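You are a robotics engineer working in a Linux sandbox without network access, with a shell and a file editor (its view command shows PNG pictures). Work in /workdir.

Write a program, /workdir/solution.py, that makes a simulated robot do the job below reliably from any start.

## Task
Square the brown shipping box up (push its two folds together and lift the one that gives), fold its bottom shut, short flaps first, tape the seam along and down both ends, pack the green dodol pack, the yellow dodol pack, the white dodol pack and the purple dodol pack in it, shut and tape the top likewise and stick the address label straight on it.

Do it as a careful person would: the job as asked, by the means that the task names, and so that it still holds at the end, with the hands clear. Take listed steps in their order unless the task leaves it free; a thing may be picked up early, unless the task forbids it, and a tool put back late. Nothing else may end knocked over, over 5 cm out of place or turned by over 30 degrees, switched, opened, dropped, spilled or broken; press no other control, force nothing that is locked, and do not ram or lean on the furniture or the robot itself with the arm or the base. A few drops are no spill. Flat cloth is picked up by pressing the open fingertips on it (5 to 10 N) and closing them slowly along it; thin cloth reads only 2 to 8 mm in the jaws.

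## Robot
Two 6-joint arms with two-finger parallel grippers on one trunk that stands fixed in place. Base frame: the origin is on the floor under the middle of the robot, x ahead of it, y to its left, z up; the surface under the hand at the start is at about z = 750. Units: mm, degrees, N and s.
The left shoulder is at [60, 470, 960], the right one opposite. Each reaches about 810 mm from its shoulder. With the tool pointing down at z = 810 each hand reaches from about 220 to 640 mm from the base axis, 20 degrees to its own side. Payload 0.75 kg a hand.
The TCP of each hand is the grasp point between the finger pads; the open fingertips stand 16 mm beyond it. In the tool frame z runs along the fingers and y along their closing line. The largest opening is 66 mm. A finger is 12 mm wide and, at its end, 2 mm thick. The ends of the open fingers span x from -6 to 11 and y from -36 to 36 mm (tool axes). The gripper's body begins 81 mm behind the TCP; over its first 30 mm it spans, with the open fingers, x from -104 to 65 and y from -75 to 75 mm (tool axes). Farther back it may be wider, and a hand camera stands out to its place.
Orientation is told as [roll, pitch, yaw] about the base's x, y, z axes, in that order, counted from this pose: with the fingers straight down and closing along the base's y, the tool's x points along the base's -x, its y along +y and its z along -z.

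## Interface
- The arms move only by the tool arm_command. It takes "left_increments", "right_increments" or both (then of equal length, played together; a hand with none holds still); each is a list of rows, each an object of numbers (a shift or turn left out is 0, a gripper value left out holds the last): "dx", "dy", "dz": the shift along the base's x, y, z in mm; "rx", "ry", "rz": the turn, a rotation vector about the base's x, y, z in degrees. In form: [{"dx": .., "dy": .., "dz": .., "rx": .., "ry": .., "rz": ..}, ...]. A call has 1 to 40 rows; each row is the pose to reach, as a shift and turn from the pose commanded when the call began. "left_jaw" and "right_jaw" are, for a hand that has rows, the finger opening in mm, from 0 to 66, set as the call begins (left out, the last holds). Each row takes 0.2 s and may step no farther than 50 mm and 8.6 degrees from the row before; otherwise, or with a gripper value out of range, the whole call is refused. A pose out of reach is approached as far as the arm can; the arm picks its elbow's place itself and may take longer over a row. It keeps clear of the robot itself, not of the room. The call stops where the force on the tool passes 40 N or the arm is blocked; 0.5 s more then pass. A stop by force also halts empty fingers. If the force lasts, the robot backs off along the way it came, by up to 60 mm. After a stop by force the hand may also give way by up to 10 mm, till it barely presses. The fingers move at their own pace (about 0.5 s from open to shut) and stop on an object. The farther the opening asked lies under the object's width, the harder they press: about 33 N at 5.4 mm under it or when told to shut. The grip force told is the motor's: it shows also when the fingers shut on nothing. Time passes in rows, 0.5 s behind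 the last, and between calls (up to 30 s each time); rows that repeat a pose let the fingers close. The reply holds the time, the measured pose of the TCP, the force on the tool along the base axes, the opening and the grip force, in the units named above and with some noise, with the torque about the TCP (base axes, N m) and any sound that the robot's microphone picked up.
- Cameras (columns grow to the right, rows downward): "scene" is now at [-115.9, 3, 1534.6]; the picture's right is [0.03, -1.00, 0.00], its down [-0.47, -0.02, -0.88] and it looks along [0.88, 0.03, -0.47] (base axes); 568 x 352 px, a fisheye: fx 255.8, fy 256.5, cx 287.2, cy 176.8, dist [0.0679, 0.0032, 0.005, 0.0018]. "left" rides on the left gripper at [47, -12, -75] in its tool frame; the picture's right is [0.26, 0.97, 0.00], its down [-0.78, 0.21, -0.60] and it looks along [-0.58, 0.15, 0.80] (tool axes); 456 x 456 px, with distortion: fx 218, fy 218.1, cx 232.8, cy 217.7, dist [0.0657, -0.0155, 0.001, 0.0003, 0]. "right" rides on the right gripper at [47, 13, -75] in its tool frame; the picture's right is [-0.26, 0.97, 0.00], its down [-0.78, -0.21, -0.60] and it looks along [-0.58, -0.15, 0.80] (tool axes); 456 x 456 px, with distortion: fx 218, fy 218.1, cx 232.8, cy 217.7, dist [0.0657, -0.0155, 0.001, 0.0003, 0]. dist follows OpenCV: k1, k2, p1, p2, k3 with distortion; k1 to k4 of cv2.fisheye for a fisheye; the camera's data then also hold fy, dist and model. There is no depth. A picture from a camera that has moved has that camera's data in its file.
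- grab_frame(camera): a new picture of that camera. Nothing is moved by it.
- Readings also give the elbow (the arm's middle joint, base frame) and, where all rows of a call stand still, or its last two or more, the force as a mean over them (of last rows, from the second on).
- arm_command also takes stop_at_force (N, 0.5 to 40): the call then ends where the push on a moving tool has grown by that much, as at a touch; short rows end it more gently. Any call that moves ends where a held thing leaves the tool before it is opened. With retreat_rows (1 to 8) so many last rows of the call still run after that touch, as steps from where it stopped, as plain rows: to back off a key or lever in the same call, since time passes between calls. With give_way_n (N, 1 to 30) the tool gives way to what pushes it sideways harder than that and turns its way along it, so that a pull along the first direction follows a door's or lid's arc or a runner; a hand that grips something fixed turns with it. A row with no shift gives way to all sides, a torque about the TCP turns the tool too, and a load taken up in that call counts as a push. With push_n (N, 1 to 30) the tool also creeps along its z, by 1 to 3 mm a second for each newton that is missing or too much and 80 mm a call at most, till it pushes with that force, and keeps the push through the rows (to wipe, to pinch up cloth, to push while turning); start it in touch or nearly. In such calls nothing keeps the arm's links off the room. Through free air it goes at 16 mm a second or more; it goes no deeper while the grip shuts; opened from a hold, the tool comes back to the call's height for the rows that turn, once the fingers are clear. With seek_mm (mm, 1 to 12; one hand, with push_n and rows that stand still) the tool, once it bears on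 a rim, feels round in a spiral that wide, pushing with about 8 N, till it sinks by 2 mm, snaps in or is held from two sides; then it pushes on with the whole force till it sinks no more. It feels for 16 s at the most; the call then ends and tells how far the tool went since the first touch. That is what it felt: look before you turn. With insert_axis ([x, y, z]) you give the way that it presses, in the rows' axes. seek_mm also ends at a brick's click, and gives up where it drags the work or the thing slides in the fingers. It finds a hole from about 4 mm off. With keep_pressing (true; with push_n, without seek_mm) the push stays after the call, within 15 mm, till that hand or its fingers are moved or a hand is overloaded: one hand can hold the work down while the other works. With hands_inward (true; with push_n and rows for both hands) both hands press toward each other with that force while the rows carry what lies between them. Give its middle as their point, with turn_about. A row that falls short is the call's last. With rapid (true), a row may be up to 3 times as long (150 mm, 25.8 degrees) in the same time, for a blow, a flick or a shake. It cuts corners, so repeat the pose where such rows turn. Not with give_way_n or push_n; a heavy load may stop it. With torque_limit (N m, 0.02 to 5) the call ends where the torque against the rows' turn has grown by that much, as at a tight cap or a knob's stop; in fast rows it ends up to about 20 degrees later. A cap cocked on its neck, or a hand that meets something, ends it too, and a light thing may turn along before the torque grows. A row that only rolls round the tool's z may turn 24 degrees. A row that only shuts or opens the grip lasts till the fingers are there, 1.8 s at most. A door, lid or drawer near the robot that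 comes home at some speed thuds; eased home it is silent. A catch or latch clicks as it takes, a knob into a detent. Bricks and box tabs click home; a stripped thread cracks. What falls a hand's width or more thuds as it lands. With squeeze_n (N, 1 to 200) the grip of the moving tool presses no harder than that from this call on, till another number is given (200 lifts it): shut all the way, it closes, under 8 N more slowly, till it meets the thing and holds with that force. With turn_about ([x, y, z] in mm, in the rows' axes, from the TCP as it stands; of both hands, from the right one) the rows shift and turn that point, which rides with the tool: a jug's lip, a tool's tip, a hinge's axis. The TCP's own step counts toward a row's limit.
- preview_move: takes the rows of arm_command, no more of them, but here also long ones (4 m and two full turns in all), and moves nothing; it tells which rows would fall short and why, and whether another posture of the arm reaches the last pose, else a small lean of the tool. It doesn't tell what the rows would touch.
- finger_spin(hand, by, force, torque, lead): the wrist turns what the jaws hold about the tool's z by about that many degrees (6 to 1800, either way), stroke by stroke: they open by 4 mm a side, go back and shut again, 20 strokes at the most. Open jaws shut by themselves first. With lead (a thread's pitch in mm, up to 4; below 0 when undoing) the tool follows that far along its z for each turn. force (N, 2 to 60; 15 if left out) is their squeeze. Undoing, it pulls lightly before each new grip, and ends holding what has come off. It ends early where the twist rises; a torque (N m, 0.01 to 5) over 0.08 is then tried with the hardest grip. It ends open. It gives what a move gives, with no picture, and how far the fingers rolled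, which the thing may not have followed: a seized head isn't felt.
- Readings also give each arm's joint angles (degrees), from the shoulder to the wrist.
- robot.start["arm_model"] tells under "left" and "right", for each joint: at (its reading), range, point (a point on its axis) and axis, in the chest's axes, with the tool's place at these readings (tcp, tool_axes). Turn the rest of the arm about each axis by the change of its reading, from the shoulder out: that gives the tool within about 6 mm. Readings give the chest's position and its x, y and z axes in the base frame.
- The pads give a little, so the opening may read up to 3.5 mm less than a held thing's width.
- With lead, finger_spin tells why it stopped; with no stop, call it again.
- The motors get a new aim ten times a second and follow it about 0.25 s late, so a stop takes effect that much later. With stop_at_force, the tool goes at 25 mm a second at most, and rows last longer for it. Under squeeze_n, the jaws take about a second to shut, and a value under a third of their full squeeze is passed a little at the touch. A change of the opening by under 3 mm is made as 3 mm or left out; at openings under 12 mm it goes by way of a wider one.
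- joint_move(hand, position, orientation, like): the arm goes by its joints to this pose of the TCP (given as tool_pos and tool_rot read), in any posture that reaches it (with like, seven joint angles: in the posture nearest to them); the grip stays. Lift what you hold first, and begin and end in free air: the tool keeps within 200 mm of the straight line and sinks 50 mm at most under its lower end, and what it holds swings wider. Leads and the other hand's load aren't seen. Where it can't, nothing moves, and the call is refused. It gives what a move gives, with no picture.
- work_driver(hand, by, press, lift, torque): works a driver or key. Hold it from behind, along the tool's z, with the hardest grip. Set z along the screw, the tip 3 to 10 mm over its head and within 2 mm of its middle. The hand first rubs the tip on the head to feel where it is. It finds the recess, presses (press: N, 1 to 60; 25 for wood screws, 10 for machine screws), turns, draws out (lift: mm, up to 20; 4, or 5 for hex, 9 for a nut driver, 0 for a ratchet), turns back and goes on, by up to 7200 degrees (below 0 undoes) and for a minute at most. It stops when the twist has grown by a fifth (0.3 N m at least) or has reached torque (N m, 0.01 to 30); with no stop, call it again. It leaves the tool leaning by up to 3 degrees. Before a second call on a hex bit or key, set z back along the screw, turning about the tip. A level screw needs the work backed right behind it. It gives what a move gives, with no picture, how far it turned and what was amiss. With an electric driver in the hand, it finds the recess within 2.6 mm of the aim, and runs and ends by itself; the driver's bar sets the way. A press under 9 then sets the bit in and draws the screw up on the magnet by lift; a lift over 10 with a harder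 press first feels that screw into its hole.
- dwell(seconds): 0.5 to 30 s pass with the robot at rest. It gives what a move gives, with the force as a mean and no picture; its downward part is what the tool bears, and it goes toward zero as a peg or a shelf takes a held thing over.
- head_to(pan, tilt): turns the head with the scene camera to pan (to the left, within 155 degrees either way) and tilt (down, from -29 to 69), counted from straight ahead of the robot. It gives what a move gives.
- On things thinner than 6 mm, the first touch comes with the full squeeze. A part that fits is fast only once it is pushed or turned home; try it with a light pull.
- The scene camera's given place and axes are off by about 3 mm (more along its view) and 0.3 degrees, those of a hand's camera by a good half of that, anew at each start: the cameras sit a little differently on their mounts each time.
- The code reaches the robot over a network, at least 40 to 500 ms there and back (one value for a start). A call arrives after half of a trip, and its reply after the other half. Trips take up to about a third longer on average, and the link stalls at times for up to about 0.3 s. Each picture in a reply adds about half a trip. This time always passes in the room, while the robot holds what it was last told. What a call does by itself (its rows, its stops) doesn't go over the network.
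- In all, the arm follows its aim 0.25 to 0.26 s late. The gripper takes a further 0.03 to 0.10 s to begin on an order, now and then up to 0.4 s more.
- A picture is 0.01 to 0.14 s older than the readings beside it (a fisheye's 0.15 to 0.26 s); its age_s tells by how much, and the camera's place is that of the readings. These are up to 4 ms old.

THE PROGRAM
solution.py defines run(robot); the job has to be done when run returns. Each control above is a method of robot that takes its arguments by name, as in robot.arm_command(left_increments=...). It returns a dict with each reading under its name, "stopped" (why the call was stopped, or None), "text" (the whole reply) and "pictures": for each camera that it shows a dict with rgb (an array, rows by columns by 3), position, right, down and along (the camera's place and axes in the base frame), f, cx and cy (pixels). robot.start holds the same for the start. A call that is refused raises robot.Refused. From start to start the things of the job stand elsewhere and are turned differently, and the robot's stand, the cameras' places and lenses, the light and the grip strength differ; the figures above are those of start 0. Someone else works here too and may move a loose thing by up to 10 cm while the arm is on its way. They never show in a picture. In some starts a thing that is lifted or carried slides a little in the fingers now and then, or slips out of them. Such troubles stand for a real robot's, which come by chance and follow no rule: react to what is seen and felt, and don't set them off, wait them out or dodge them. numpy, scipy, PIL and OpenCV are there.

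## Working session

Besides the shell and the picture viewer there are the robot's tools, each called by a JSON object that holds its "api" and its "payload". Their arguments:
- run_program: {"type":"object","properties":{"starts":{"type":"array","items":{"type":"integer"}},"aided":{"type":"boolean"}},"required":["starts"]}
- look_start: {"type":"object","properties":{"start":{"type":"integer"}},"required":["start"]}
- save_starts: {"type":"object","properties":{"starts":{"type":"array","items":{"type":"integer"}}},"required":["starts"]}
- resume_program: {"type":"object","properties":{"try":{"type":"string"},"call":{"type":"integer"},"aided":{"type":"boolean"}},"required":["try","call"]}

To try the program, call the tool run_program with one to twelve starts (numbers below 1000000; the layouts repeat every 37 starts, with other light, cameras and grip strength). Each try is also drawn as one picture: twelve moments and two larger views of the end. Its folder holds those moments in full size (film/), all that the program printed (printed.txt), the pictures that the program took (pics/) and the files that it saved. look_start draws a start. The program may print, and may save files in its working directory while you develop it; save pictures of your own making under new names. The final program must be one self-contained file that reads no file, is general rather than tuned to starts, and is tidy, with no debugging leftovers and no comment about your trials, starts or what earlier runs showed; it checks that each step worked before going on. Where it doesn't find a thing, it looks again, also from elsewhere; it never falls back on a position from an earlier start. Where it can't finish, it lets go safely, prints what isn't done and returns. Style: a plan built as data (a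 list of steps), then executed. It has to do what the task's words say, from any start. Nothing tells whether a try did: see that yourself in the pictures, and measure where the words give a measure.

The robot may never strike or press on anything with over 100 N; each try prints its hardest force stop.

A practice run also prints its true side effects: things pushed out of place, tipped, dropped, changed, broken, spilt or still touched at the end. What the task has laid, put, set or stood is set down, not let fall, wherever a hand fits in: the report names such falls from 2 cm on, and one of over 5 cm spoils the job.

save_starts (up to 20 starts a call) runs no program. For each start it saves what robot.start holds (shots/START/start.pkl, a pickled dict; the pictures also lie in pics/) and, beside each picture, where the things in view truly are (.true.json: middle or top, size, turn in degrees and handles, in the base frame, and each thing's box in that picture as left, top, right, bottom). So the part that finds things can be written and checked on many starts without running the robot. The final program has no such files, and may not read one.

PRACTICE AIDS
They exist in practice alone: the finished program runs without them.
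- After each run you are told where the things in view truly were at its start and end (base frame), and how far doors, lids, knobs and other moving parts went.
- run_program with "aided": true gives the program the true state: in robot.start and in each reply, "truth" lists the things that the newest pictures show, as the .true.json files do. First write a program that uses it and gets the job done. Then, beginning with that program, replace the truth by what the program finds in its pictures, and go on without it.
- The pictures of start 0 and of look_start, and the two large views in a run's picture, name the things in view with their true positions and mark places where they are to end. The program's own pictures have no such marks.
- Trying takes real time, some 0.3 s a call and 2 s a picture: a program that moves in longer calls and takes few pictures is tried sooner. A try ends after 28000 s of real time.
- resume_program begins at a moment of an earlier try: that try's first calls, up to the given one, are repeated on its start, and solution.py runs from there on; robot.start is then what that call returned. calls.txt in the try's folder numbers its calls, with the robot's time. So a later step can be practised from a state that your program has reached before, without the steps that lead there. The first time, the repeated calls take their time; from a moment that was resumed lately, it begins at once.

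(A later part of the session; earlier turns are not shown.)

```bash
cd /workdir && cat prog/00_head.py prog/10_geometry.py prog/20_shapes.py prog/30_arms.py
```

```text
"""Squares a flat shipping box up, shuts and tapes its bottom, packs it, shuts and tapes its top and labels it."""

import contextlib
import functools
import itertools
import math
import re

import cv2
import numpy as np
from scipy.spatial.transform import Rotation


class Failed(Exception):
    """A step did not work."""


# ---------------------------------------------------------------- geometry (mm, degrees)

X, Y, UP = np.eye(3)
SIDE = {"left": 1.0, "right": -1.0}
OTHER = {"left": "right", "right": "left"}


def vec(*v):
    return np.array(v, float)


def norm(v):
    return math.sqrt(np.dot(v, v))


def unit(v):
    return np.asarray(v, float) / norm(v)


def sin(degrees):
    return math.sin(math.radians(degrees))


def cos(degrees):
    return math.cos(math.radians(degrees))


def atan(y, x):
    return math.degrees(math.atan2(y, x))


def acos(x):
    return math.degrees(math.acos(max(-1.0, min(1.0, x))))


def wrap(degrees, period=360.0):
    return (degrees + period / 2) % period - period / 2


def cross(a, b):
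    return vec(a[1] * b[2] - a[2] * b[1], a[2] * b[0] - a[0] * b[2], a[0] * b[1] - a[1] * b[0])


def from_rotvec(v):
    return cv2.Rodrigues(np.radians(np.asarray(v, float)))[0]


def rotvec(R):
    return np.degrees(cv2.Rodrigues(np.ascontiguousarray(R))[0].ravel())


def rot(axis, degrees):
    return from_rotvec(unit(axis) * degrees)


def pose(R=None, p=None):
    T = np.eye(4)
    if R is not None:
        T[:3, :3] = R
    if p is not None:
        T[:3, 3] = p
    return T


def level(x, y, z, yaw):
    return pose(rot(UP, yaw), (x, y, z))


def small_move(p):
    """The pose of three turns and three shifts."""
    return pose(from_rotvec(p[:3]), p[3:6])


def yaw_of(T):
    return atan(T[1, 0], T[0, 0])


def inv(T):
    return pose(T[:3, :3].T, -T[:3, :3].T @ T[:3, 3])


def apply(T, points):
    return np.asarray(points, float) @ T[:3, :3].T + T[:3, 3]


def shifted(T, d):
    return pose(T[:3, :3], T[:3, 3] + d)


def raised(T, height):
    return shifted(T, UP * height)


def backed(T, distance):
    return shifted(T, -distance * T[:3, 2])


def blend(A, B, t):
    R = from_rotvec(t * rotvec(B[:3, :3] @ A[:3, :3].T)) @ A[:3, :3]
    return pose(R, A[:3, 3] + t * (B[:3, 3] - A[:3, 3]))


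def gap(A, B):
    """Distance and angle between two poses."""
    return norm(A[:3, 3] - B[:3, 3]), acos(((A[:3, :3] * B[:3, :3]).sum() - 1) / 2)


def alike(A, B, distance, turn):
    """Whether two places on the bench are about the same, half turns aside."""
    return gap(A, B)[0] < distance and abs(wrap(yaw_of(A) - yaw_of(B), 180)) < turn


def lean(bearing, tilt):
    """The direction that leans from straight down toward a bearing."""
    return vec(cos(bearing) * sin(tilt), sin(bearing) * sin(tilt), -cos(tilt))


def tool_axes(along, closing):
    """Axes of a tool whose fingers point `along` and close as nearly as can be along `closing`."""
    z = unit(along)
    y = unit(closing - z * np.dot(closing, z))
    return np.column_stack([cross(y, z), y, z])


def touching(R, point, part):
    """The tool pose with axes R that has its point `part` on `point`."""
    return pose(R, point - R @ np.asarray(part, float))


def pushing(place):
    """A place on a path is a pose, or a pose and the force to push with there."""
    return place if isinstance(place, tuple) else (place, np.zeros(3))


def spaced(starts, paths, step, turn):
    """The paths of one or two hands cut into rows of pose and push that keep in step with each other."""
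    rows, at = {h: [] for h in paths}, {h: pushing(place) for h, place in starts.items()}
    for i in range(max(map(len, paths.values()))):
        to = {h: pushing(p[min(i, len(p) - 1)]) for h, p in paths.items()}
        n = math.ceil(max(max(*np.divide(gap(at[h][0], to[h][0]), (step, turn)), norm(at[h][1] - to[h][1]) / 3, 1)
                          for h in paths))
        for h in paths:
            rows[h] += [(blend(at[h][0], to[h][0], k / n), at[h][1] + k / n * (to[h][1] - at[h][1]))
                        for k in range(1, n + 1)]
        at = to
    return rows


def whole(path):
    """A path is a dict of named legs, each a list of places."""
    return [place for leg in path.values() for place in leg]


def along(path, step=30.0, turn=7.0):
    """Closely spaced poses of one path."""
    poses = [pushing(place)[0] for place in path]
    return [T for T, _ in spaced({0: poses[0]}, {0: poses}, step, turn)[0]]


# ---------------------------------------------------------------- arm kinematics

UPPER_ARM, UPPER_ARM_BEND, FOREARM, HAND_LENGTH = 305.9, 11.31, 300.0, 199.8
JOINT_LOW = vec(-175, -104, 22, -175, -105, -175)
JOINT_HIGH = vec(175, 70, 178, 175, 126, 175)
TOOL_DOWN = np.diag([-1.0, 1.0, -1.0])


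def turn_zy(a, b):
    """A turn about z, then one about the turned y."""
    ca, sa, cb, sb = cos(a), sin(a), cos(b), sin(b)
    return np.array([[ca * cb, -sa, ca * sb], [sa * cb, ca, sa * sb], [-sb, 0, cb]])


def joint_margin(q):
    return float(min((q - JOINT_LOW).min(), (JOINT_HIGH - q).min()))


class Chain:
    """The links and the six joints of an arm."""

    def __init__(self, hand):
        self.hand, self.sign, self.shoulder = hand, -SIDE[hand], vec(59.7, 470 * SIDE[hand], 960)

    def forward(self, q):
        """Tool pose, elbow and wrist."""
        s = self.sign
        elbow = self.shoulder + turn_zy(s * q[0], q[1] + UPPER_ARM_BEND)[:, 2] * UPPER_ARM
        R = turn_zy(s * q[0], q[1] + q[2])
        wrist = elbow + R[:, 2] * FOREARM
        R = R @ turn_zy(s * q[3], q[4]) @ turn_zy(s * q[5], 0)
        return pose(R, wrist + R[:, 2] * HAND_LENGTH), elbow, wrist

    def tool(self, q):
        return self.forward(q)[0]

    def farther(self, place, by):
        """A place moved away from the shoulder."""
        return shifted(place, by * unit((place[:3, 3] - self.shoulder) * (1, 1, 0)))

    def postures(self, T):
        """Both wrist postures for a tool pose, within the joints' ranges or not; none if it is too far."""
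        s, w = self.sign, T[:3, 3] - T[:3, 2] * HAND_LENGTH - self.shoulder
        d = norm(w)
        if not 60 < d < UPPER_ARM + FOREARM:
            return []
        swing = atan(w[1], w[0])
        q1 = acos(w[2] / d) - acos((UPPER_ARM ** 2 + d * d - FOREARM ** 2) / (2 * UPPER_ARM * d)) - UPPER_ARM_BEND
        q2 = 180 - acos((UPPER_ARM ** 2 + FOREARM ** 2 - d * d) / (2 * UPPER_ARM * FOREARM)) + UPPER_ARM_BEND
        M = turn_zy(swing, q1 + q2).T @ T[:3, :3]
        a, b, c = atan(M[1, 2], M[0, 2]), acos(M[2, 2]), atan(M[2, 1], -M[2, 0])
        return [vec(s * swing, q1, q2, s * a, b, s * c),
                vec(s * swing, q1, q2, s * wrap(a + 180), -b, s * wrap(c + 180))]

    def nearest(self, T, like):
        return min(self.postures(T), key=lambda q: np.abs(wrap(q - like))[3:].sum(), default=None)

    def follow(self, poses, q, margin=1.5):
        """Joint angles along closely spaced poses from the posture q on; None where the arm cannot follow."""
        course = []
        for T in poses:
            last, q = q, self.nearest(T, q)
            if q is None or joint_margin(q) < margin or np.abs(q - last).max() > 45:
                return None
            course.append(q)
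        return course

    def courses(self, path, margin=3.0):
        """The ways in which the joints can take the tool along a path, clear of their limits and a straight wrist."""
        if not all(self.postures(pushing(place)[0]) for place in path):
            return []
        poses = along(path)
        courses = [self.follow(poses, q, margin) for q in self.postures(poses[0])]
        return [course for course in courses if course and min(abs(q[4]) for q in course) > margin + 2]

    def torques(self, q, load, push, tip):
        """What each joint bears (N m) with a held `load` (kg, middle) while the tool's point `tip` pushes."""
        T, elbow, wrist = self.forward(q)
        s, shoulder = self.sign, self.shoulder
        pitch, forearm = rot(UP, s * q[0])[:, 1], unit(wrist - elbow)
        axes = np.array([s * UP, pitch, pitch, s * forearm, rot(forearm, s * q[3]) @ pitch, s * T[:3, 2]])
        origins = np.array([shoulder, shoulder, elbow, wrist, wrist, wrist])
        torques, weight = np.zeros(6), -9.81 * UP
        for force, at, joints in ((0.8 * weight, shoulder + 0.75 * (elbow - shoulder), 2),
                                  (0.75 * weight, elbow + 0.55 * (wrist - elbow), 3),
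                                  (0.9 * weight, apply(T, (-8, 0, -120)), 6),
                                  (load[0] * weight, apply(T, load[1]), 6), (-push, apply(T, tip), 6)):
            torques[:joints] += (axes[:joints] * np.cross((at - origins[:joints]) / 1000, force)).sum(1)
        return torques

    def clearance(self, course, points, obstacles, needed=-math.inf):
        """How near the points of the hand, and the forearm, come to the obstacles; gives up once below `needed`."""
        least = math.inf
        for q in course:
            T, elbow, wrist = self.forward(q)
            least = min(least, obstacles.clearance(apply(T, points)),
                        obstacles.clearance(np.linspace(elbow, wrist, 12), 90) - 32)
            if least < needed:
                break
        return least


# ---------------------------------------------------------------- shapes of the things and of the robot

class Solids:
    """Blocks and cylinders (round about their own z), each with middle, axes, half sizes and colour."""

    def __init__(self, middles, axes, sizes, colours, rounds=None):
        self.middles, self.axes = np.reshape(middles, (-1, 3)), np.reshape(axes, (-1, 3, 3))
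        self.sizes, self.colours = np.reshape(sizes, (-1, 3)), list(colours)
        self.rounds = np.zeros(len(self.colours), bool) if rounds is None else np.array(rounds, bool)

    def __add__(self, other):
        return Solids(np.r_[self.middles, other.middles], np.r_[self.axes, other.axes], np.r_[self.sizes, other.sizes],
                      self.colours + other.colours, np.r_[self.rounds, other.rounds])

    def __getitem__(self, index):
        return Solids(self.middles[index], self.axes[index], self.sizes[index], np.array(self.colours)[index],
                      self.rounds[index])

    def at(self, T):
        return Solids(apply(T, self.middles), T[:3, :3] @ self.axes, self.sizes, self.colours, self.rounds)

    def grown(self, by):
        return Solids(self.middles, self.axes, self.sizes + by, self.colours, self.rounds)

    def place(self, index, local):
        """Points given as fractions of the half sizes of the solids `index`."""
        return self.middles[index] + np.einsum("nij,nj->ni", self.axes[index], local * self.sizes[index])

    def points(self, pitch=16.0):
        """Points all over the surfaces."""
        index, local = [], []
        for i, size in enumerate(self.sizes):
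            grid = np.array(list(itertools.product(*(np.linspace(-1, 1, math.ceil(2 * s / pitch) + 1) for s in size))))
            grid = grid[np.abs(grid).max(1) == 1]
            if self.rounds[i]:
                grid[:, :2] /= np.maximum(np.hypot(grid[:, 0], grid[:, 1]), 1)[:, None]
            index += [i] * len(grid)
            local.append(grid)
        return self.place(index, np.concatenate(local))

    def distance(self, points):
        """From each point to the nearest solid; below zero inside."""
        local = np.abs((points - self.middles[:, None]) @ self.axes)
        local[self.rounds, :, 0] = np.hypot(local[self.rounds, :, 0], local[self.rounds, :, 1])
        local[self.rounds, :, 1] = 0
        d = local - self.sizes[:, None]
        return (np.sqrt((np.maximum(d, 0) ** 2).sum(-1)) + np.minimum(d.max(-1), 0)).min(0, initial=np.inf)

    def clearance(self, points, enough=60.0):
        """The least distance of any of the points, counted up to `enough`."""
        low, high = points.min(0) - enough, points.max(0) + enough
        extent = np.einsum("pij,pj->pi", np.abs(self.axes), self.sizes)
        near = ((self.middles + extent > low) & (self.middles - extent < high)).all(1)
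        return min(enough, self[near].distance(points).min()) if near.any() else enough

    def hits(self, origin, rays):
        """How far each ray goes till it meets each solid (rays by solids); infinite where it misses."""
        o = ((origin - self.middles)[:, None] @ self.axes)
        d = rays @ self.axes
        d[np.abs(d) < 1e-9] = 1e-9
        a, b = (-self.sizes[:, None] - o) / d, (self.sizes[:, None] - o) / d
        near, far = np.minimum(a, b).max(-1), np.maximum(a, b).min(-1)
        for i in np.flatnonzero(self.rounds):
            slope, half = (d[i, :, :2] ** 2).sum(1), d[i, :, :2] @ o[i, 0, :2]
            root = half ** 2 - slope * (o[i, 0, :2] @ o[i, 0, :2] - self.sizes[i, 0] ** 2)
            near[i] = np.where(root > 0, np.maximum(near[i], (-half - np.sqrt(np.abs(root))) / slope), np.inf)
            far[i] = np.minimum(far[i], (-half + np.sqrt(np.abs(root))) / slope)
        return np.where((near <= far) & (near > 0), near, np.inf).T


def block(colour, low, high):
    return Solids(np.add(low, high) / 2, np.eye(3), np.subtract(high, low) / 2, [colour])


def cylinder(colour, x, y, radius, low, high):
    return Solids((x, y, (low + high) / 2), np.eye(3), (radius, radius, (high - low) / 2), [colour], [True])


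def link(start, end, radius):
    axes = tool_axes(end - start, cross(end - start, vec(0.01, 0.02, 1)))
    return Solids((start + end) / 2, axes, (radius, radius, norm(end - start) / 2 + radius / 2), ["robot"], [True])


NOTHING = Solids([], [], [], [])
BENCH_Z, DECK_Z, DECK_EDGE = 750.0, 834.0, 180.0
BENCH = block("bench", (220, -1500, 700), (1200, 900, BENCH_Z))
STAND = (block("deck", (-300, -620, 700), (DECK_EDGE, 620, DECK_Z)) + block("robot", (-300, -60, 700), (-190, 60, 1600))
         + cylinder("robot", 60, 470, 65, 800, 1000) + cylinder("robot", 60, -470, 65, 800, 1000))

# The hand, in the tool's frame. Its fingers taper to a thin tip.
TIP = vec(3.5, 0, 16)
HAND_BODY = (block("robot", (-30, -75, -105), (15, 75, -75)) + block("robot", (30, -34, -97), (65, 34, -68))
             + block("robot", (-104, -25, -140), (-40, 25, -81)) + block("robot", (-40, -35, -215), (35, 35, -105)))
HAND_BODY_POINTS = HAND_BODY.points()
FINGER_LEVELS = (16, 8, 0, -10, -20, -30, -42, -55, -68)
CAMERA_IN_TOOL = {hand: pose(tool_axes(vec(-0.58, 0.15 * s, 0.8), vec(-0.78, 0.21 * s, -0.6)), (47, -12.5 * s, -75))
                  for hand, s in SIDE.items()}


def finger_section(z):
    """Least x, greatest x and thickness of a finger at this z of the tool."""
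    return (np.interp(-z, (-16, 52), (-4, -32)), np.interp(-z, (-16, 52), (11, 31)),
            np.interp(-z, (-16, 30, 55), (2, 20, 25)))


def hand_points(opening):
    fingers = [(x, s * (opening / 2 + y), z) for z in FINGER_LEVELS for low, high, thick in [finger_section(z)]
               for x in np.linspace(low, high, 2 if z > 0 else 4) for y in (0, thick) for s in (-1, 1)]
< truncated lines 387-454 >
... if self.stance == "bottom up" else 2)))

    @property
    def middle(self):
        return self.place @ self.frame

    @property
    def lid(self):
        """The middle of the upper face, once that is shut."""
        return raised(self.middle, HALF_HEIGHT[0] + BOARD)

    def body(self):
        return box_solids(self.square, SHUT if self.stance == "upright" else OPEN, self.flaps)

    def shape(self):
        return self.body().at(self.frame)

    def solids(self):
        return self.body().at(self.middle)


# A pack, the feeder and the gun have their frames on the bench under their middles; x is along the long side of a
# pack, into the feeder from its label's side, and toward the gun's roller.
PACK_SIZE = vec(85, 48, 36)
PACK_TOP = block("", (-36, -18, 36), (36, 18, 36.1)).points(5)
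ON_ITS_SIDE = pose(rot(X, 90), (0, PACK_SIZE[2] / 2, PACK_SIZE[1] / 2))
PACK_COLOURS = ("green", "yellow", "white", "purple")
FEEDER = block("slate", (-45, -60, 0), (60, 60, 73.7)) + block("steel", (-58, -50, 70), (-45, 50, 74.4))
LABEL = block("white", (-45, -30, -0.2), (45, 30, 0.2))
LABEL_POINTS = LABEL.grown(vec(-6, -6, 0)).points(8)
LABEL_ON_FEEDER = pose(None, (-37, 0, 75))
GUN = (cylinder("red", 35.5, 8, 36, 5, 55) + cylinder("tape", 35.5, 8, 54.5, 5, 53)
       + block("red", (-153, -28.8, 11), (-22, -7.2, 47)) + cylinder("black", 141, -50, 11, 4, 55)
       + block("steel", (-38, -38, 0), (130, 0, 3)) + block("steel", (85, -38, 0), (130, -22, 53)))
ROLLER, ROLL = vec(141, -50, 29), 1
GUN_STANCES = [GUN] + [GUN.at(pose(rot(Y, -pitch) @ rot(X, 90 * s), (0, 29 * s, height)))
                       for s, pitch, height in ((1, 6.2, 46), (-1, 21.4, 49))]
SHAPES = {colour: block(colour, PACK_SIZE * (-0.5, -0.5, 0), PACK_SIZE * (0.5, 0.5, 1)) for colour in PACK_COLOURS}
SHAPES.update(feeder=FEEDER + LABEL.at(LABEL_ON_FEEDER), gun=GUN, label=LABEL)
MASSES = dict(dict.fromkeys(PACK_COLOURS, 0.15), gun=0.4)


# ---------------------------------------------------------------- moving soft arms accurately

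SAG = vec(1.0, 0.19, 0.10, 0.7, 0.4, 1.5)
FRICTION = vec(0.19, 0.62, 0.25, 0.24, 0.33, 0.30)
FRICTION_PER_LOAD = vec(0, 0.07, 0.11, 0, 0, 0)
ROW_KEYS = ("dx", "dy", "dz", "rx", "ry", "rz")
REST, WORKING = vec(-10, -15, 85, 0, 95, 0), vec(35, 20, 85, 0, 75, 35)
NO_LOAD = (0.0, np.zeros(3))
WIDE_OPEN = 66.0


class Arm(Chain):
    """One arm: its calibration, what it holds, what it was last told and the joint angles it truly has."""

    def __init__(self, hand, reply):
        super().__init__(hand)
        self.nominal, self.offsets, self.mount = Chain(hand), np.zeros(6), np.eye(4)
        self.push, self.tip = np.zeros(3), TIP
        self.heading, self.bias = np.zeros(6), np.zeros((2, 6))
        self.read(reply)
        self.hold(None)
        self.told, self.aim_q = self.read_T, self.q

    def read(self, reply):
        R = Rotation.from_euler("xyz", reply[self.hand + "_tool_rot"], degrees=True).as_matrix()
        self.read_T = pose(R @ TOOL_DOWN, reply[self.hand + "_tool_pos"])
        self.read_q = self.solve_reading(self.read_T, np.delete(np.array(reply[self.hand + "_joint angles"], float), 2))
        self.opening = reply[self.hand + "_gripper_width"]
        self.pinches = self.opening > 0.5 and reply[self.hand + "_finger_force"] > 4

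    def solve_reading(self, T, joints):
        q = self.nominal.nearest(T, joints)
        return q if q is not None and np.abs(q - joints).max() < 1.5 else joints

    def adjust(self, offsets, shift, mount):
        """Sets the calibration. The readings are about right in the middle of the work space, but for `shift`."""
        self.aim_q = self.aim_q + offsets - self.offsets
        self.offsets, self.mount = offsets, mount
        drift = self.nominal.tool(WORKING + offsets)[:3, 3] - self.nominal.tool(WORKING)[:3, 3]
        self.shoulder = self.nominal.shoulder - drift + shift

    @property
    def q(self):
        return self.read_q + self.offsets

    @property
    def T(self):
        return self.tool(self.q)

    @property
    def aim(self):
        return self.tool(self.aim_q)

    def solids(self, q=None):
        T, elbow, wrist = self.forward(self.q if q is None else q)
        return hand_solids(self.opening).at(T) + link(elbow, wrist, 32) + link(self.shoulder, elbow, 36)

    def points(self):
        """Points of the hand and of what it holds, in the tool's frame."""
        return np.r_[hand_points(self.opening), self.held.points() if self.held else np.zeros((0, 3))]

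    def hold(self, name, in_hand=None):
        """Notes what the hand holds, if anything, and its pose in the tool's frame."""
        self.holds, self.in_hand, self.held, self.load, self.width = name, in_hand, None, NO_LOAD, self.opening
        if name:
            self.held = SHAPES[name].at(in_hand)
            self.load = (MASSES.get(name, 0.0), self.held.middles[0])

    @property
    def has_hold(self):
        return abs(self.opening - self.width) < 5

    def best_path(self, paths, points, obstacles, needed):
        """The path that keeps best clear of obstacles, limits and a straight wrist, and its first posture; or None."""
        found = []
        for rank, path in enumerate(paths):
            for course in self.courses(whole(path)):
                ease = min(15, *map(joint_margin, course)) + min(20, *(abs(q[4]) for q in course))
                found.append((ease - rank - np.abs(course[0] - self.aim_q).sum() / 50, path, course))
        best = (-math.inf, None)
        for ease, path, course in sorted(found, key=lambda option: -option[0]):
            if ease + 20 > best[0]:
                room = self.clearance(course, points, obstacles, needed)
                if room >= needed and ease + min(room, 20) > best[0]:
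                    best = (ease + min(room, 20), (path, course[0]))
        return best[1]

    def order(self, q, push):
        """The pose to tell the robot so that the joints come to rest at q, sag and friction allowed for."""
        self.heading = np.clip(self.heading + 2.5 * (q - self.aim_q), -1, 1)
        self.aim_q, self.push = q, push
        torques = self.torques(q, self.load, push, self.tip)
        told = q - self.offsets - SAG * torques + self.heading * (FRICTION + FRICTION_PER_LOAD * np.abs(torques))
        told += (self.bias[0] * (1 - self.heading) + self.bias[1] * (1 + self.heading)) / 2
        return self.nominal.tool(np.clip(told, JOINT_LOW - (0, 0, 3, 0, 0, 0) + 0.5, JOINT_HIGH - 0.5))

    def ways_out(self, q, obstacles, margin):
        """Straight moves from a posture into free air that come no nearer to anything; the shortest first."""
        T, points = self.tool(q), self.points()
        nearest = self.clearance([q], points, obstacles)
        found = [[]] if nearest >= margin else []
        home = unit((self.shoulder - T[:3, 3]) * (1, 1, 0))
        for back, up, homeward in ((0, 50, 0), (50, 0, 0), (0, 0, 60), (40, 60, 0), (0, 120, 0), (110, 0, 0),
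                                   (0, 100, 70), (0, 200, 0), (0, 180, 140)):
            course = self.follow(along([T, shifted(backed(T, back), UP * up + home * homeward)], 15), q)
            if (course and self.clearance(course[-1:], points, obstacles) >= margin
                    and self.clearance(course, points, obstacles) >= min(nearest, margin) - 2):
                found.append(course)
        return found

    def free_course(self, goal, obstacles, margin):
        """Joint angles that lead to a posture clear of the obstacles, or None."""
        start, points, rng = self.aim_q, self.points(), np.random.default_rng(0)
        outs, ins = self.ways_out(start, obstacles, margin), self.ways_out(goal, obstacles, margin)
        pairs = sorted(itertools.product(range(len(outs)), range(len(ins))), key=sum)
        tries = [(i, j, None) for i, j in pairs[:12]] + [(i, j, REST) for i, j in pairs[:6]]
        tries += [(i, j, None) for i, j in pairs[12:]]
        tries += [(*pairs[rng.integers(len(pairs))], (start + goal) / 2 + rng.normal((-10, -15, 0, 0, 0, 0), 25))
                  for _ in range(150 if pairs else 0)]
        for i, j, via in tries:
            if via is not None and joint_margin(via) < 3:
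                continue
            stops = [([start] + outs[i])[-1]] + ([] if via is None else [via]) + [([goal] + ins[j])[-1]]
            middle = [q for a, b in zip(stops, stops[1:]) for q in joint_line(a, b)]
            if self.clearance(middle[1::2] + middle[::2], points, obstacles, margin - 1) >= margin - 1:
                return outs[i] + middle + ([goal] + ins[j])[-2::-1]
        return None


def joint_line(a, b):
    """Closely spaced joint angles from one posture to another."""
    turn = np.abs(b - a)
    steps = max(turn @ vec(11, 10, 8, 3.5, 3.5, 1.5) / 45, turn[3:].sum() / 9, 1)
    return list(np.linspace(a, b, math.ceil(steps) + 1)[1:])


class Body:
    """Both arms, moved in true coordinates."""

    def __init__(self, robot):
        self.robot, self.reply = robot, robot.start
        self.arms = {hand: Arm(hand, robot.start) for hand in SIDE}
        self.sounds = []

    def __getitem__(self, hand):
        return self.arms[hand]

    def call(self, name, **arguments):
        try:
            self.reply = getattr(self.robot, name)(**arguments)
        except self.robot.Refused as refusal:
            raise Failed(f"the robot refused a move: {refusal}") from None
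        for arm in self.arms.values():
            arm.read(self.reply)
        self.sounds += re.findall(r"\w+", " ".join(re.findall(r"heard:(.*)", self.reply["text"])))
        return self.reply["stopped"]

    def wait(self, seconds):
        for left in np.arange(seconds, 0, -30.0):
            self.call("dwell", seconds=min(left, 30))

    def send(self, told, jaws=None, **options):
        """Plays told poses. After a stop the arms take their place as their aim, and the move counts as failed."""
        rows = spaced({h: self[h].told for h in told}, told, 48, 8.3)
        for k in range(0, len(next(iter(rows.values()))), 40):
            arguments = dict(options, **{h + "_jaw": float(opening) for h, opening in (jaws or {}).items()})
            for hand, places in rows.items():
                A, poses = self[hand].told, [T for T, _ in places[k:k + 40]]
                arguments[hand + "_increments"] = [
                    dict(zip(ROW_KEYS, map(float, np.r_[B[:3, 3] - A[:3, 3], rotvec(B[:3, :3] @ A[:3, :3].T)])))
                    for B in poses]
                self[hand].told = poses[-1]
            stopped = self.call("arm_command", **arguments)
            stopped = stopped or next(iter(re.findall(r"the arm would meet [^;]*|out of reach", self.reply["text"])[-1:]), None)
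            if stopped:
                for hand in rows:
                    self.swing(hand, self[hand].q)
                raise Failed(f"a move was stopped: {stopped}")

    def go(self, paths, jaws=None, step=36.0, turn=7.0, hold=0, **options):
        """Moves one or both hands along straight lines through the given places."""
        rows = spaced({h: (self[h].aim, self[h].push) for h in paths}, paths, step, turn)
        rows = {h: places + places[-1:] * hold for h, places in rows.items()}
        solved = {h: self[h].follow([T for T, _ in places], self[h].aim_q, 1) for h, places in rows.items()}
        for hand, course in solved.items():
            if course is None:
                raise Failed(f"the {hand} hand cannot follow a path to {rows[hand][-1][0][:3, 3].round()}")
        self.send({h: [self[h].order(q, push) for q, (_, push) in zip(solved[h], rows[h])] for h in rows},
                  jaws, **options)

    def play(self, paths, *legs, **options):
        """Moves one or both hands along these legs of their paths."""
        self.go({hand: [place for leg in legs for place in path[leg]] for hand, path in paths.items()}, **options)

    def play_till(self, paths, leg, sound, times=1):
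        """Moves along a leg place by place, till a sound has been heard so many times more; tells if it has."""
        enough = self.sounds.count(sound) + times
        for places in zip(*(path[leg] for path in paths.values())):
            if self.sounds.count(sound) < enough:
                self.go({hand: [place] for hand, place in zip(paths, places)}, step=4, turn=3)
        return self.sounds.count(sound) >= enough

    def arrived(self, tolerance):
        """Whether both hands, in touch with something, got where they were sent."""
        return all(gap(arm.T, arm.aim)[0] < tolerance for arm in self.arms.values())

    def grip(self, hand, opening, squeeze=200):
        self.send({hand: [self[hand].told] * 2}, {hand: opening}, squeeze_n=squeeze)
        return self[hand].opening

    def swing(self, hand, q):
        """Goes by the joints; this also makes the told pose known exactly."""
        arm = self[hand]
        arm.aim_q = arm.q
        arm.told = arm.order(q, np.zeros(3))
        angles = Rotation.from_matrix(arm.told[:3, :3] @ TOOL_DOWN).as_euler("xyz", degrees=True)
        return self.call("joint_move", hand=hand, position=arm.told[:3, 3].tolist(), orientation=angles.tolist(),
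                         like=np.insert(q, 2, 0).tolist())

    def travel(self, hand, goal, obstacles):
        """Takes a hand through free air to a posture."""
        arm, other = self[hand], self[OTHER[hand]]
        obstacles = obstacles + other.solids().grown(8) + (other.held.at(other.T) if other.held else NOTHING)
        for margin in (25, 12):
            course = arm.free_course(goal, obstacles, margin)
            if course:
                break
        else:
            raise Failed(f"no free way for the {hand} hand to {arm.tool(goal)[:3, 3].round()}")
        # Rows cannot lead through a straight wrist, so that part goes by the joints, a few steps at a time.
        straight = [min(abs(a[4]), abs(b[4])) < 9 or a[4] * b[4] < 0 for a, b in zip([arm.aim_q] + course, course)]
        for by_joints, part in itertools.groupby(zip(straight, course), key=lambda pair: pair[0]):
            part = [q for _, q in part]
            if not by_joints:
                self.send({hand: [arm.order(q, np.zeros(3)) for q in part]})
            elif any(self.swing(hand, q) for q in part[::-4][::-1]):
                self.swing(hand, arm.q)
                raise Failed(f"the {hand} hand was stopped on its way")
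        self.settle(hand)

    def settle(self, *hands):
        """After a move in free air: learns from what error remains, for the moves to come."""
        for hand in hands:
            arm = self[hand]
            for _ in range(2):
                if gap(arm.T, arm.aim)[0] > 6:
                    self.wait(0.8)
            if gap(arm.T, arm.aim)[0] > 14 or np.abs(arm.aim_q - arm.q).max() > 25:
                self.swing(hand, arm.q)
                raise Failed(f"the {hand} hand did not get to its place")
            arm.bias += 0.5 * np.clip(arm.aim_q - arm.q, -0.5, 0.5) * [arm.heading < -0.8, arm.heading > 0.8]
```

```bash
cd /workdir && sed -n 125,200p prog/20_shapes.py; cat prog/40_view.py
```

```text
OPEN, SHUT = np.zeros(4), np.full(4, 90.0)


def box_solids(square, lower, upper):
    """The box about its middle. `square` is 90 once it is squared up; a flap is at 0 in line with its wall."""
    across, outward = vec(-cos(square), sin(square), 0), vec(sin(square), cos(square), 0)
    normal = np.array([-Y, -outward, Y, outward])
    middle = np.array([-across * WIDTH, -X * LENGTH, across * WIDTH, X * LENGTH]) / 2 + normal * BOARD / 2
    lengthwise, up = np.array([X, across, X, across]), np.tile(UP, (4, 1))
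    half, thin = vec(LENGTH, WIDTH, LENGTH, WIDTH) / 2, np.full(4, BOARD / 2)
    middles, axes, sizes = [middle], [np.stack([lengthwise, up, normal], -1)], [np.c_[half, HALF_HEIGHT, thin]]
    for flaps, sign in ((lower, -1), (upper, 1)):
        t = np.radians(flaps)[:, None]
        out, face = sign * up * np.cos(t) - normal * np.sin(t), normal * np.cos(t) + sign * up * np.sin(t)
        middles.append(middle + sign * up * HALF_HEIGHT[:, None] + out * FLAP / 2 + (face - normal) * BOARD / 2)
        axes.append(np.stack([lengthwise, out, face], -1))
        sizes.append(np.c_[half - SLOT, np.full(4, FLAP / 2), thin])
    return Solids(np.concatenate(middles), np.concatenate(axes), np.concatenate(sizes), ["card"] * 12)


class Box:
    """The box's stance ("lying", "bottom up" or "upright"), its place on the bench and how it is folded.

    Lying, the x of its place runs from the left fold to the right one; standing, `flaps` are the upper ones.
    """

    def __init__(self, stance, place, square=90.0, flaps=OPEN):
        self.stance, self.place, self.square, self.flaps = stance, place, square, np.array(flaps, float)

    def but(self, **changes):
        return Box(**dict(vars(self), **changes))

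    def bent(self, change):
        return self.but(square=self.square + change[0], flaps=self.flaps + change[1:])

    def sprung(self, walls, angles):
        """The box with the flaps of these walls at any of these angles."""
        choices = [angles if wall in walls else [angle] for wall, angle in enumerate(self.flaps)]
        return [self.but(flaps=flaps) for flaps in itertools.product(*choices)]

    @property
    def looseness(self):
        """How far the walls and the upper flaps may have moved unseen."""
        walls = self.stance != "upright" and self.square > 5 and self.flaps.min() < 70
        return 0.01 + np.r_[5 * walls, 8 * (self.flaps < 70) * (self.stance != "lying")]

    @property
    def frame(self):
        """Its middle in the frame of its place."""
        if self.stance == "lying":
            return pose(np.column_stack([-X, UP, Y]), UP * (BOARD + WIDTH / 2 * sin(self.square)))
        return pose(None, UP * (HALF_HEIGHT[0] + (FLAP if self.stance == "bottom up" else 2)))

    @property
    def middle(self):
        return self.place @ self.frame

    @property
    def lid(self):
        """The middle of the upper face, once that is shut."""
        return raised(self.middle, HALF_HEIGHT[0] + BOARD)

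    def body(self):
        return box_solids(self.square, SHUT if self.stance == "upright" else OPEN, self.flaps)

    def shape(self):
        return self.body().at(self.frame)

    def solids(self):
        return self.body().at(self.middle)


# A pack, the feeder and the gun have their frames on the bench under their middles; x is along the long side of a
# pack, into the feeder from its label's side, and toward the gun's roller.
PACK_SIZE = vec(85, 48, 36)
PACK_TOP = block("", (-36, -18, 36), (36, 18, 36.1)).points(5)
# ---------------------------------------------------------------- pictures

BENCH_RGB = vec(95, 135, 168)
# Hue, its tolerance, and the ranges of saturation and brightness, once the bench's blue is made BENCH_RGB.
COLOURS = {"bench": (-127, 35, (0.2, 9), (25, 999)), "card": (60, 28, (0.1, 0.85), (35, 999)),
           "tape": (58, 18, (0.3, 9), (20, 999)), "red": (26, 18, (0.35, 9), (25, 999)),
           "green": (148, 40, (0.25, 9), (25, 999)), "yellow": (86, 17, (0.26, 9), (45, 999)),
           "purple": (-56, 35, (0.25, 9), (25, 999)), "white": (0, 999, (-9, 0.26), (135, 999)),
           "slate": (0, 999, (-9, 0.27), (-99, 128)), "black": (0, 999, (-9, 0.3), (-99, 85)),
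           "deck": (0, 999, (-9, 0.27), (-99, 165))}


def between(values, low, high, soft):
    return np.clip(np.minimum(values - low, high - values) / soft + 0.5, 0, 1)


def sample(image, pixels):
    """The image's values between its pixels."""
    flat = np.clip(pixels, -9, 9999).reshape(-1, 2).astype(np.float32)
    grid = np.resize(flat, (len(flat) // 1000 + 1, 1000, 2))
    values = cv2.remap(image, grid[..., 0], grid[..., 1], cv2.INTER_LINEAR, borderMode=cv2.BORDER_REPLICATE)
    return values.reshape((-1,) + image.shape[2:])[:len(flat)].reshape(pixels.shape[:-1] + image.shape[2:])


class View:
    """A picture with the lens and the pose (camera to base) it was taken with."""

    def __init__(self, picture, gains=np.ones(3)):
        axes = np.column_stack([picture["right"], picture["down"], picture["along"]])
        self.T = pose(Rotation.from_matrix(axes).as_matrix(), picture["position"])
        self.f, self.c = vec(picture["f"], picture["fy"]), vec(picture["cx"], picture["cy"])
        self.dist, self.fisheye = np.asarray(picture["dist"], float), picture["model"] == "fisheye"
        rgb = cv2.GaussianBlur(np.asarray(picture["rgb"], np.float32), (0, 0), 0.6)
        blue = rgb[(rgb[..., 2] > 1.35 * rgb[..., 0]) & (rgb[..., 1] > 1.15 * rgb[..., 0]) & (rgb[..., 2] > 60)]
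        self.gains = BENCH_RGB / np.median(blue, 0) if len(blue) > 6000 else gains
        self.rgb = rgb * self.gains.astype(np.float32)
        # What is overexposed has no colour of its own.
        burnt = np.clip((rgb.min(-1, keepdims=True) - 215) / 30, 0, 1)
        r, g, b = np.moveaxis(self.rgb * (1 - burnt) + 255 * burnt, -1, 0)
        self.brightness = (r + g + b) / 3
        self.hue = np.degrees(np.arctan2((r + g) / 2 - b, r - g))
        self.saturation = np.hypot((r + g) / 2 - b, r - g) / (self.brightness + 15)
        self.hidden = np.zeros(r.shape, np.float32)
        self.maps = {}

    @property
    def eye(self):
        return self.T[:3, 3]

    def likeness(self, colour):
        """For each pixel, from 0 to 1: does it have this colour?"""
        if colour not in self.maps:
            hue, tolerance, saturation, brightness = COLOURS[colour]
            self.maps[colour] = (between(wrap(self.hue - hue), -tolerance, tolerance, 12)
                                 * between(self.saturation, *saturation, 0.12)
                                 * between(self.brightness, *brightness, 30))
        return self.maps[colour]

    def project(self, points):
        """Where points show; far outside the picture if they are behind the camera."""
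        x, y, z = np.moveaxis(apply(inv(self.T), points), -1, 0)
        k = self.dist
        if self.fisheye:
            r = np.hypot(x, y) + 1e-9
            t = np.arctan2(r, z)
            s = t * (1 + k[0] * t ** 2 + k[1] * t ** 4 + k[2] * t ** 6 + k[3] * t ** 8) / r
            u, v = x * s, y * s
        else:
            x, y = x / np.maximum(z, 1e-3), y / np.maximum(z, 1e-3)
            r2 = np.minimum(x * x + y * y, 3.0)
            s = 1 + k[0] * r2 + k[1] * r2 ** 2 + k[4] * r2 ** 3
            u = x * s + 2 * k[2] * x * y + k[3] * (r2 + 2 * x * x)
            v = y * s + k[2] * (r2 + 2 * y * y) + 2 * k[3] * x * y
        return np.stack([u, v], -1) * self.f + self.c

    def rays(self, pixels):
        """Unit directions, in the base frame, that these pixels look along."""
        K = np.array([[self.f[0], 0, self.c[0]], [0, self.f[1], self.c[1]], [0, 0, 1]])
        undistort = cv2.fisheye.undistortPoints if self.fisheye else cv2.undistortPoints
        xy = undistort(np.reshape(pixels, (-1, 1, 2)).astype(float), K, self.dist).reshape(-1, 2)
        d = np.c_[xy, np.ones(len(xy))] @ self.T[:3, :3].T
        return d / np.linalg.norm(d, axis=1, keepdims=True)

    def shows(self, pixels, border=3):
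        """Whether these pixels are in the picture and free of the robot."""
        size = np.array(self.hidden.shape[::-1])
        return ((pixels >= border) & (pixels < size - 1 - border)).all(-1) & (sample(self.hidden, pixels) < 0.5)

    def covered(self, solids):
        """A coarse mask of the part of the picture that these solids cover."""
        rows, columns = self.hidden.shape
        grid = np.stack(np.meshgrid(np.arange(1.5, columns, 4), np.arange(1.5, rows, 4)), -1)
        mask = np.isfinite(solids.hits(self.eye, self.rays(grid))).any(1).reshape(grid.shape[:2])
        return cv2.resize(mask.astype(np.float32), (columns, rows), interpolation=cv2.INTER_LINEAR)


def tape_shows(view, lid, points):
    """Whether, at all these points in the lid's frame, a strip stands out from the card on both sides of it."""
    across = np.add.outer((0, -40, 40), range(-6, 7, 2))[..., None] * Y
    pixels = view.project(apply(lid, points[:, None, None] + across))
    colours = np.ma.array(np.log(sample(view.rgb, pixels) + 5), mask=np.repeat(~view.shows(pixels)[..., None], 3, -1))
    strip, *flanks = np.moveaxis(np.ma.median(colours, axis=2), 1, 0)
    change = np.ma.array([strip - flank for flank in flanks])
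    contrast = ((change - 0.6 * change.mean(-1, keepdims=True)) ** 2).sum(-1).min(0) ** 0.5
    return bool((contrast.filled(0) > 0.065).all())


def share_of(view, colour, points):
    """What part of these points, as far as they show, has this colour."""
    pixels = view.project(points)
    shown = view.shows(pixels)
    return sample(view.likeness(colour), pixels)[shown].sum() / max(shown.sum(), len(points) / 4)


def camera_pose(arm, eye, target, roll):
    """The tool pose whose camera stands at `eye` and has `target` in the part of its picture free of the fingers."""
    z = unit(target - eye)
    y = unit(cross(z, cross(unit(target - arm.shoulder + 150 * UP), z) + 0.3 * cross(UP, z)))
    R = np.column_stack([cross(y, z), y, z]) @ rot(UP, roll) @ rot(X, -20)
    return pose(R, eye) @ inv(CAMERA_IN_TOOL[arm.hand])


# ---------------------------------------------------------------- finding known shapes in pictures

def search(view, solids, middle, radius, yaws, known, room):
    """Level poses near `middle` in which a thing explains the picture's colours, with their scores, the best first.

    `known` masks what other things cover.
    """
    points = solids.points(40)
    height, size = points[:, 2].mean(), np.linalg.norm(points - UP * points[:, 2].mean(), axis=1).max()
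    pitch, ground = max(2.5, size / 32, radius / 140), "deck" if middle[2] > DECK_Z - 1 else "bench"

    def grid(half):
        steps = np.arange(-math.ceil(half / pitch), math.ceil(half / pitch) + 1) * pitch
        return np.stack(np.meshgrid(middle[0] + steps, middle[1] + steps, middle[2] + height, indexing="ij"), -1)[:, :, 0]

    plane, patch = grid(radius + 1.5 * size), grid(1.5 * size)
    pixels = view.project(plane)
    free = view.shows(pixels) * (1 - sample(known, pixels))
    colours = [colour for colour in dict.fromkeys(solids.colours) if colour in COLOURS]
    maps = {c: ((sample(view.likeness(c), pixels) - 0.35) * free).astype(np.float32) for c in colours + [ground]}
    scores = []
    for yaw in yaws:
        depth = solids.at(level(*middle, yaw)).hits(view.eye, (patch - view.eye).reshape(-1, 3))
        seen = np.where(np.isfinite(depth.min(1)), np.array(solids.colours)[depth.argmin(1)], "")
        seen = seen.reshape(patch.shape[:2])
        inside = (seen != "").astype(np.float32)
        ring = cv2.dilate(inside, np.ones((7, 7))) - inside
        inside, ring = inside / inside.sum(), ring / ring.sum()
        scores.append(cv2.filter2D(maps[ground], -1, 0.4 * ring - inside) + sum(
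            cv2.filter2D(maps[c], -1, inside * (seen == c) - 0.6 * ring / len(colours)) for c in colours))
    score, turn = np.max(scores, 0), np.argmax(scores, 0)
    allowed = np.linalg.norm(plane[..., :2] - middle[:2], axis=-1) <= radius
    allowed[allowed] = np.abs(room.distance(plane[allowed] - height * UP)) < 12
    found = []
    while allowed.any() and len(found) < 5:
        best = np.unravel_index(np.argmax(np.where(allowed, score, -9)), score.shape)
        found.append((score[best], level(*plane[best][:2], middle[2], yaws[turn[best]])))
        allowed &= np.linalg.norm(plane - plane[best], axis=-1) > size
    return found


def edge_samples(solids, view):
    """Places along all edges, a few pixels apart: which solid, where on it, and the way the edge runs."""
    index, local, run = [], [], []
    for i, size in enumerate(solids.sizes):
        pitch = max(2.0, norm(solids.middles[i] - view.eye) / view.f[0] * (2.0 if view.fisheye else 6.0))
        lines = [(axis, np.insert(signs, axis, 0.0)) for axis in range(3)
                 for signs in itertools.product((-1.0, 1.0), repeat=2)]
        if solids.rounds[i]:
            eye = (view.eye - solids.middles[i]) @ solids.axes[i]
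            grazing = [atan(eye[1], eye[0]) + s * acos(size[0] / math.hypot(eye[0], eye[1])) for s in (-1, 1)]
            lines = [(2, vec(cos(a), sin(a), 0)) for a in grazing]
            a = np.linspace(0, 2 * math.pi, math.ceil(2 * math.pi * size[0] / pitch), endpoint=False)
            for end in (-1, 1):
                local.append(np.c_[np.cos(a), np.sin(a), np.full(len(a), end)])
                run.append(np.c_[-np.sin(a), np.cos(a), 0 * a])
        for axis, centre in lines:
            count = int(2 * size[axis] / pitch)
            local.append(centre + np.outer((np.arange(count) + 0.5) / max(count, 1) * 2 - 1, np.eye(3)[axis]))
            run.append(np.tile(np.eye(3)[axis], (count, 1)))
        index += [i] * (sum(map(len, local)) - len(index))
    return np.array(index), np.concatenate(local), np.einsum("nij,nj->ni", solids.axes[index], np.concatenate(run))


def outline(view, solids, others):
    """The edge samples at which the picture should change colour, their outward normals and both colours."""
    index, local, run = edge_samples(solids, view)
    points = solids.place(index, local)
    pixels = view.project(points)
    normals = (view.project(points + run) - pixels) @ ((0, -1), (1, 0))
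    normals /= np.linalg.norm(normals, axis=1, keepdims=True) + 1e-9
    keep = view.shows(pixels + 3 * normals) & view.shows(pixels - 3 * normals)
    index, local, points, pixels, normals = (a[keep] for a in (index, local, points, pixels, normals))
    if not len(index):
        return index, local, pixels, normals, index, index
    scene = solids + others
    names = np.array(scene.colours + ["other"])
    depth = scene.hits(view.eye, view.rays(pixels + normals * vec(-2.5, -0.2, 0, 0.2, 2.5)[:, None, None]))
    depth = np.c_[depth, np.full(len(depth), 1e6)].reshape(5, len(index), -1)
    first = names[depth.argmin(-1)]
    own = np.array(solids.colours)[index]
    keep = ((first[0] == first[1]) & (first[3] == first[4]) & ((first[1] == own) != (first[3] == own))
            & (depth[2].min(-1) > np.linalg.norm(points - view.eye, axis=1) - 3))
    flipped = first[3] == own
    normals[flipped] *= -1
    return tuple(a[keep] for a in (index, local, pixels, normals, own, np.where(flipped, first[1], first[3])))


def match_edges(view, pixels, normals, inner, outer, reach):
    """How far along each normal the expected change of colour lies, and how clear it is (0 where there is none)."""
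    steps = np.arange(-reach - 3, reach + 3.1, 0.5)
    lines = pixels[:, None] + normals[:, None] * steps[:, None]
    rgb = sample(view.rgb, lines)
    slope = np.linalg.norm(rgb[:, 2:] - rgb[:, :-2], axis=-1)[:, 4:-4]
    inside, outside = np.zeros(lines.shape[:2]), np.zeros(lines.shape[:2])
    for own, beyond in set(zip(inner, outer)):
        if own in COLOURS and beyond != "robot":
            rows = (inner == own) & (outer == beyond)
            inside[rows] = sample(view.likeness(own), lines[rows])
            outside[rows] = sample(view.likeness(beyond), lines[rows]) if beyond in COLOURS else 0.5 - inside[rows] / 2
            if beyond in ("bench", "deck"):
                inside[rows] = np.maximum(inside[rows], 0.4 - outside[rows])
    fit = (inside[:, :-12] + inside[:, 2:-10]) * (outside[:, 10:-2] + outside[:, 12:]) / 4 * view.shows(lines[:, 6:-6])
    before, at, after = slope[:, :-2], slope[:, 1:-1], slope[:, 2:]
    clarity = fit * (at >= before) * (at > after) * at / (at + 12) * (at > 5)
    rows, best = np.arange(len(pixels)), (clarity * (1 - 0.4 * np.abs(steps[6:-6]) / reach)).argmax(1)
    peak = (before - after)[rows, best] / np.minimum((before - 2 * at + after)[rows, best], -1e-6) / 4
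    return steps[6:-6][best] + np.clip(peak, -0.25, 0.25), clarity[rows, best]


def fit_edges(views, model, guess, spread, others, reaches=(6, 3, 1.5), cameras=None, first=None):
    """Fits the numbers of `model` to the pictures; `cameras` may set the views' poses from them too.

    Gives the numbers and, for each view, how many edge samples it should show and how many of them fit.
    """
    numbers, spread = np.array(guess if first is None else first, float), np.array(spread, float)

    def build(numbers):
        if cameras:
            cameras(numbers)
        return model(numbers)

    for reach in reaches:
        solids, matches = build(numbers), []
        for view in views:
            index, local, pixels, normals, inner, outer = outline(view, solids, others)
            shift, clarity = match_edges(view, pixels, normals, inner, outer, reach)
            telling = np.isin(inner, list(COLOURS)) & np.isin(outer, list(COLOURS))
            matches.append((view, index, local, pixels + normals * shift[:, None], normals, clarity, telling))

        def misses(numbers):
            solids = build(numbers)
            return [((view.project(solids.place(index, local)) - target) * normals).sum(1)
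                    for view, index, local, target, normals, _, _ in matches]

        clarity = np.concatenate([match[5] for match in matches])
        miss = np.concatenate(misses(numbers))
        slopes = np.array([np.concatenate(misses(numbers + 0.05 * e)) - miss for e in np.eye(len(numbers))]).T / 0.05
        change = np.zeros(len(numbers))
        for scale in np.geomspace(reach, max(0.4, reach / 4), 6):
            weights = 4 * clarity * (clarity > 0.08) / (1 + ((miss + slopes @ change) / scale) ** 2) ** 1.5
            change = -np.linalg.solve(slopes.T * weights @ slopes + np.diag(spread ** -2.0),
                                      slopes.T @ (weights * miss) + (numbers - guess) / spread ** 2)
        numbers = numbers + change
    return numbers, np.array([(match[6].sum(), ((np.abs(miss) < 1) & (match[5] > 0.08) & match[6]).sum())
                              for match, miss in zip(matches, misses(numbers))])


def colour_match(view, solids, others):
    """What part of a thing, as far as it shows, has the colours that it should have."""
    inside = np.array(list(itertools.product((-0.7, -0.25, 0.25, 0.7), repeat=3)))
    points = solids.place(np.arange(len(solids.sizes)).repeat(len(inside)), np.tile(inside, (len(solids.sizes), 1)))
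    pixels, first = view.project(points), (solids + others).hits(view.eye, points - view.eye).argmin(1)
    seen = np.array(solids.colours + [""] * len(others.colours))[first]
    shown = view.shows(pixels) & np.isin(seen, list(COLOURS))
    return sum(sample(view.likeness(c), pixels)[shown & (seen == c)].sum() for c in set(seen[shown])) / max(shown.sum(), 8)


def slid(T, numbers):
    """A pose turned about the upright and shifted on the bench."""
    return pose(rot(UP, numbers[2]) @ T[:3, :3], T[:3, 3] + (numbers[0], numbers[1], 0))


def locate(views, shaped, loose, area, yaws, things, room):
    """How well and where a thing shows in the first view, refined in all of them; a score of 0 if it does not show.

    `shaped` gives its solids from the changes of its creases, which are as uncertain as `loose` says.
    """
    view, solids, found = views[0], shaped(0 * loose), [(0.0, None, None)]
    known, rough = view.covered(things), []
    for score, T in search(view, solids, *area, yaws, known, room):
        if score > 0.2:
            rough += search(view, solids, T[:3, 3], 25, yaw_of(T) + np.arange(-12, 13, 3), known, room)[:1]
    for score, T in rough:
        stayed = norm(T[:3, 3] - area[0]) < 20
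        if score > (0.65 if len(loose) and not stayed else 0.33):
            spread = np.r_[10, 10, 10, loose]
            numbers, counts = fit_edges(views, lambda p: shaped(p[3:]).at(slid(T, p)), 0 * spread, spread, things + room,
                                        (6, 6, 4, 2, 1.5) if len(loose) else (4, 2, 1.5) if view.fisheye else (9, 4, 2))
            expected, fitting = counts.sum(0)
            T, change = slid(T, numbers), numbers[3:]
            needed = 0.4 if not len(loose) else 0.5 if stayed else 0.62
            if fitting >= max(12, needed * expected) and (stayed or colour_match(view, shaped(change).at(T), things) > 0.45):
                found.append((score + fitting / expected, T, change))
    return max(found, key=lambda option: option[0])
```

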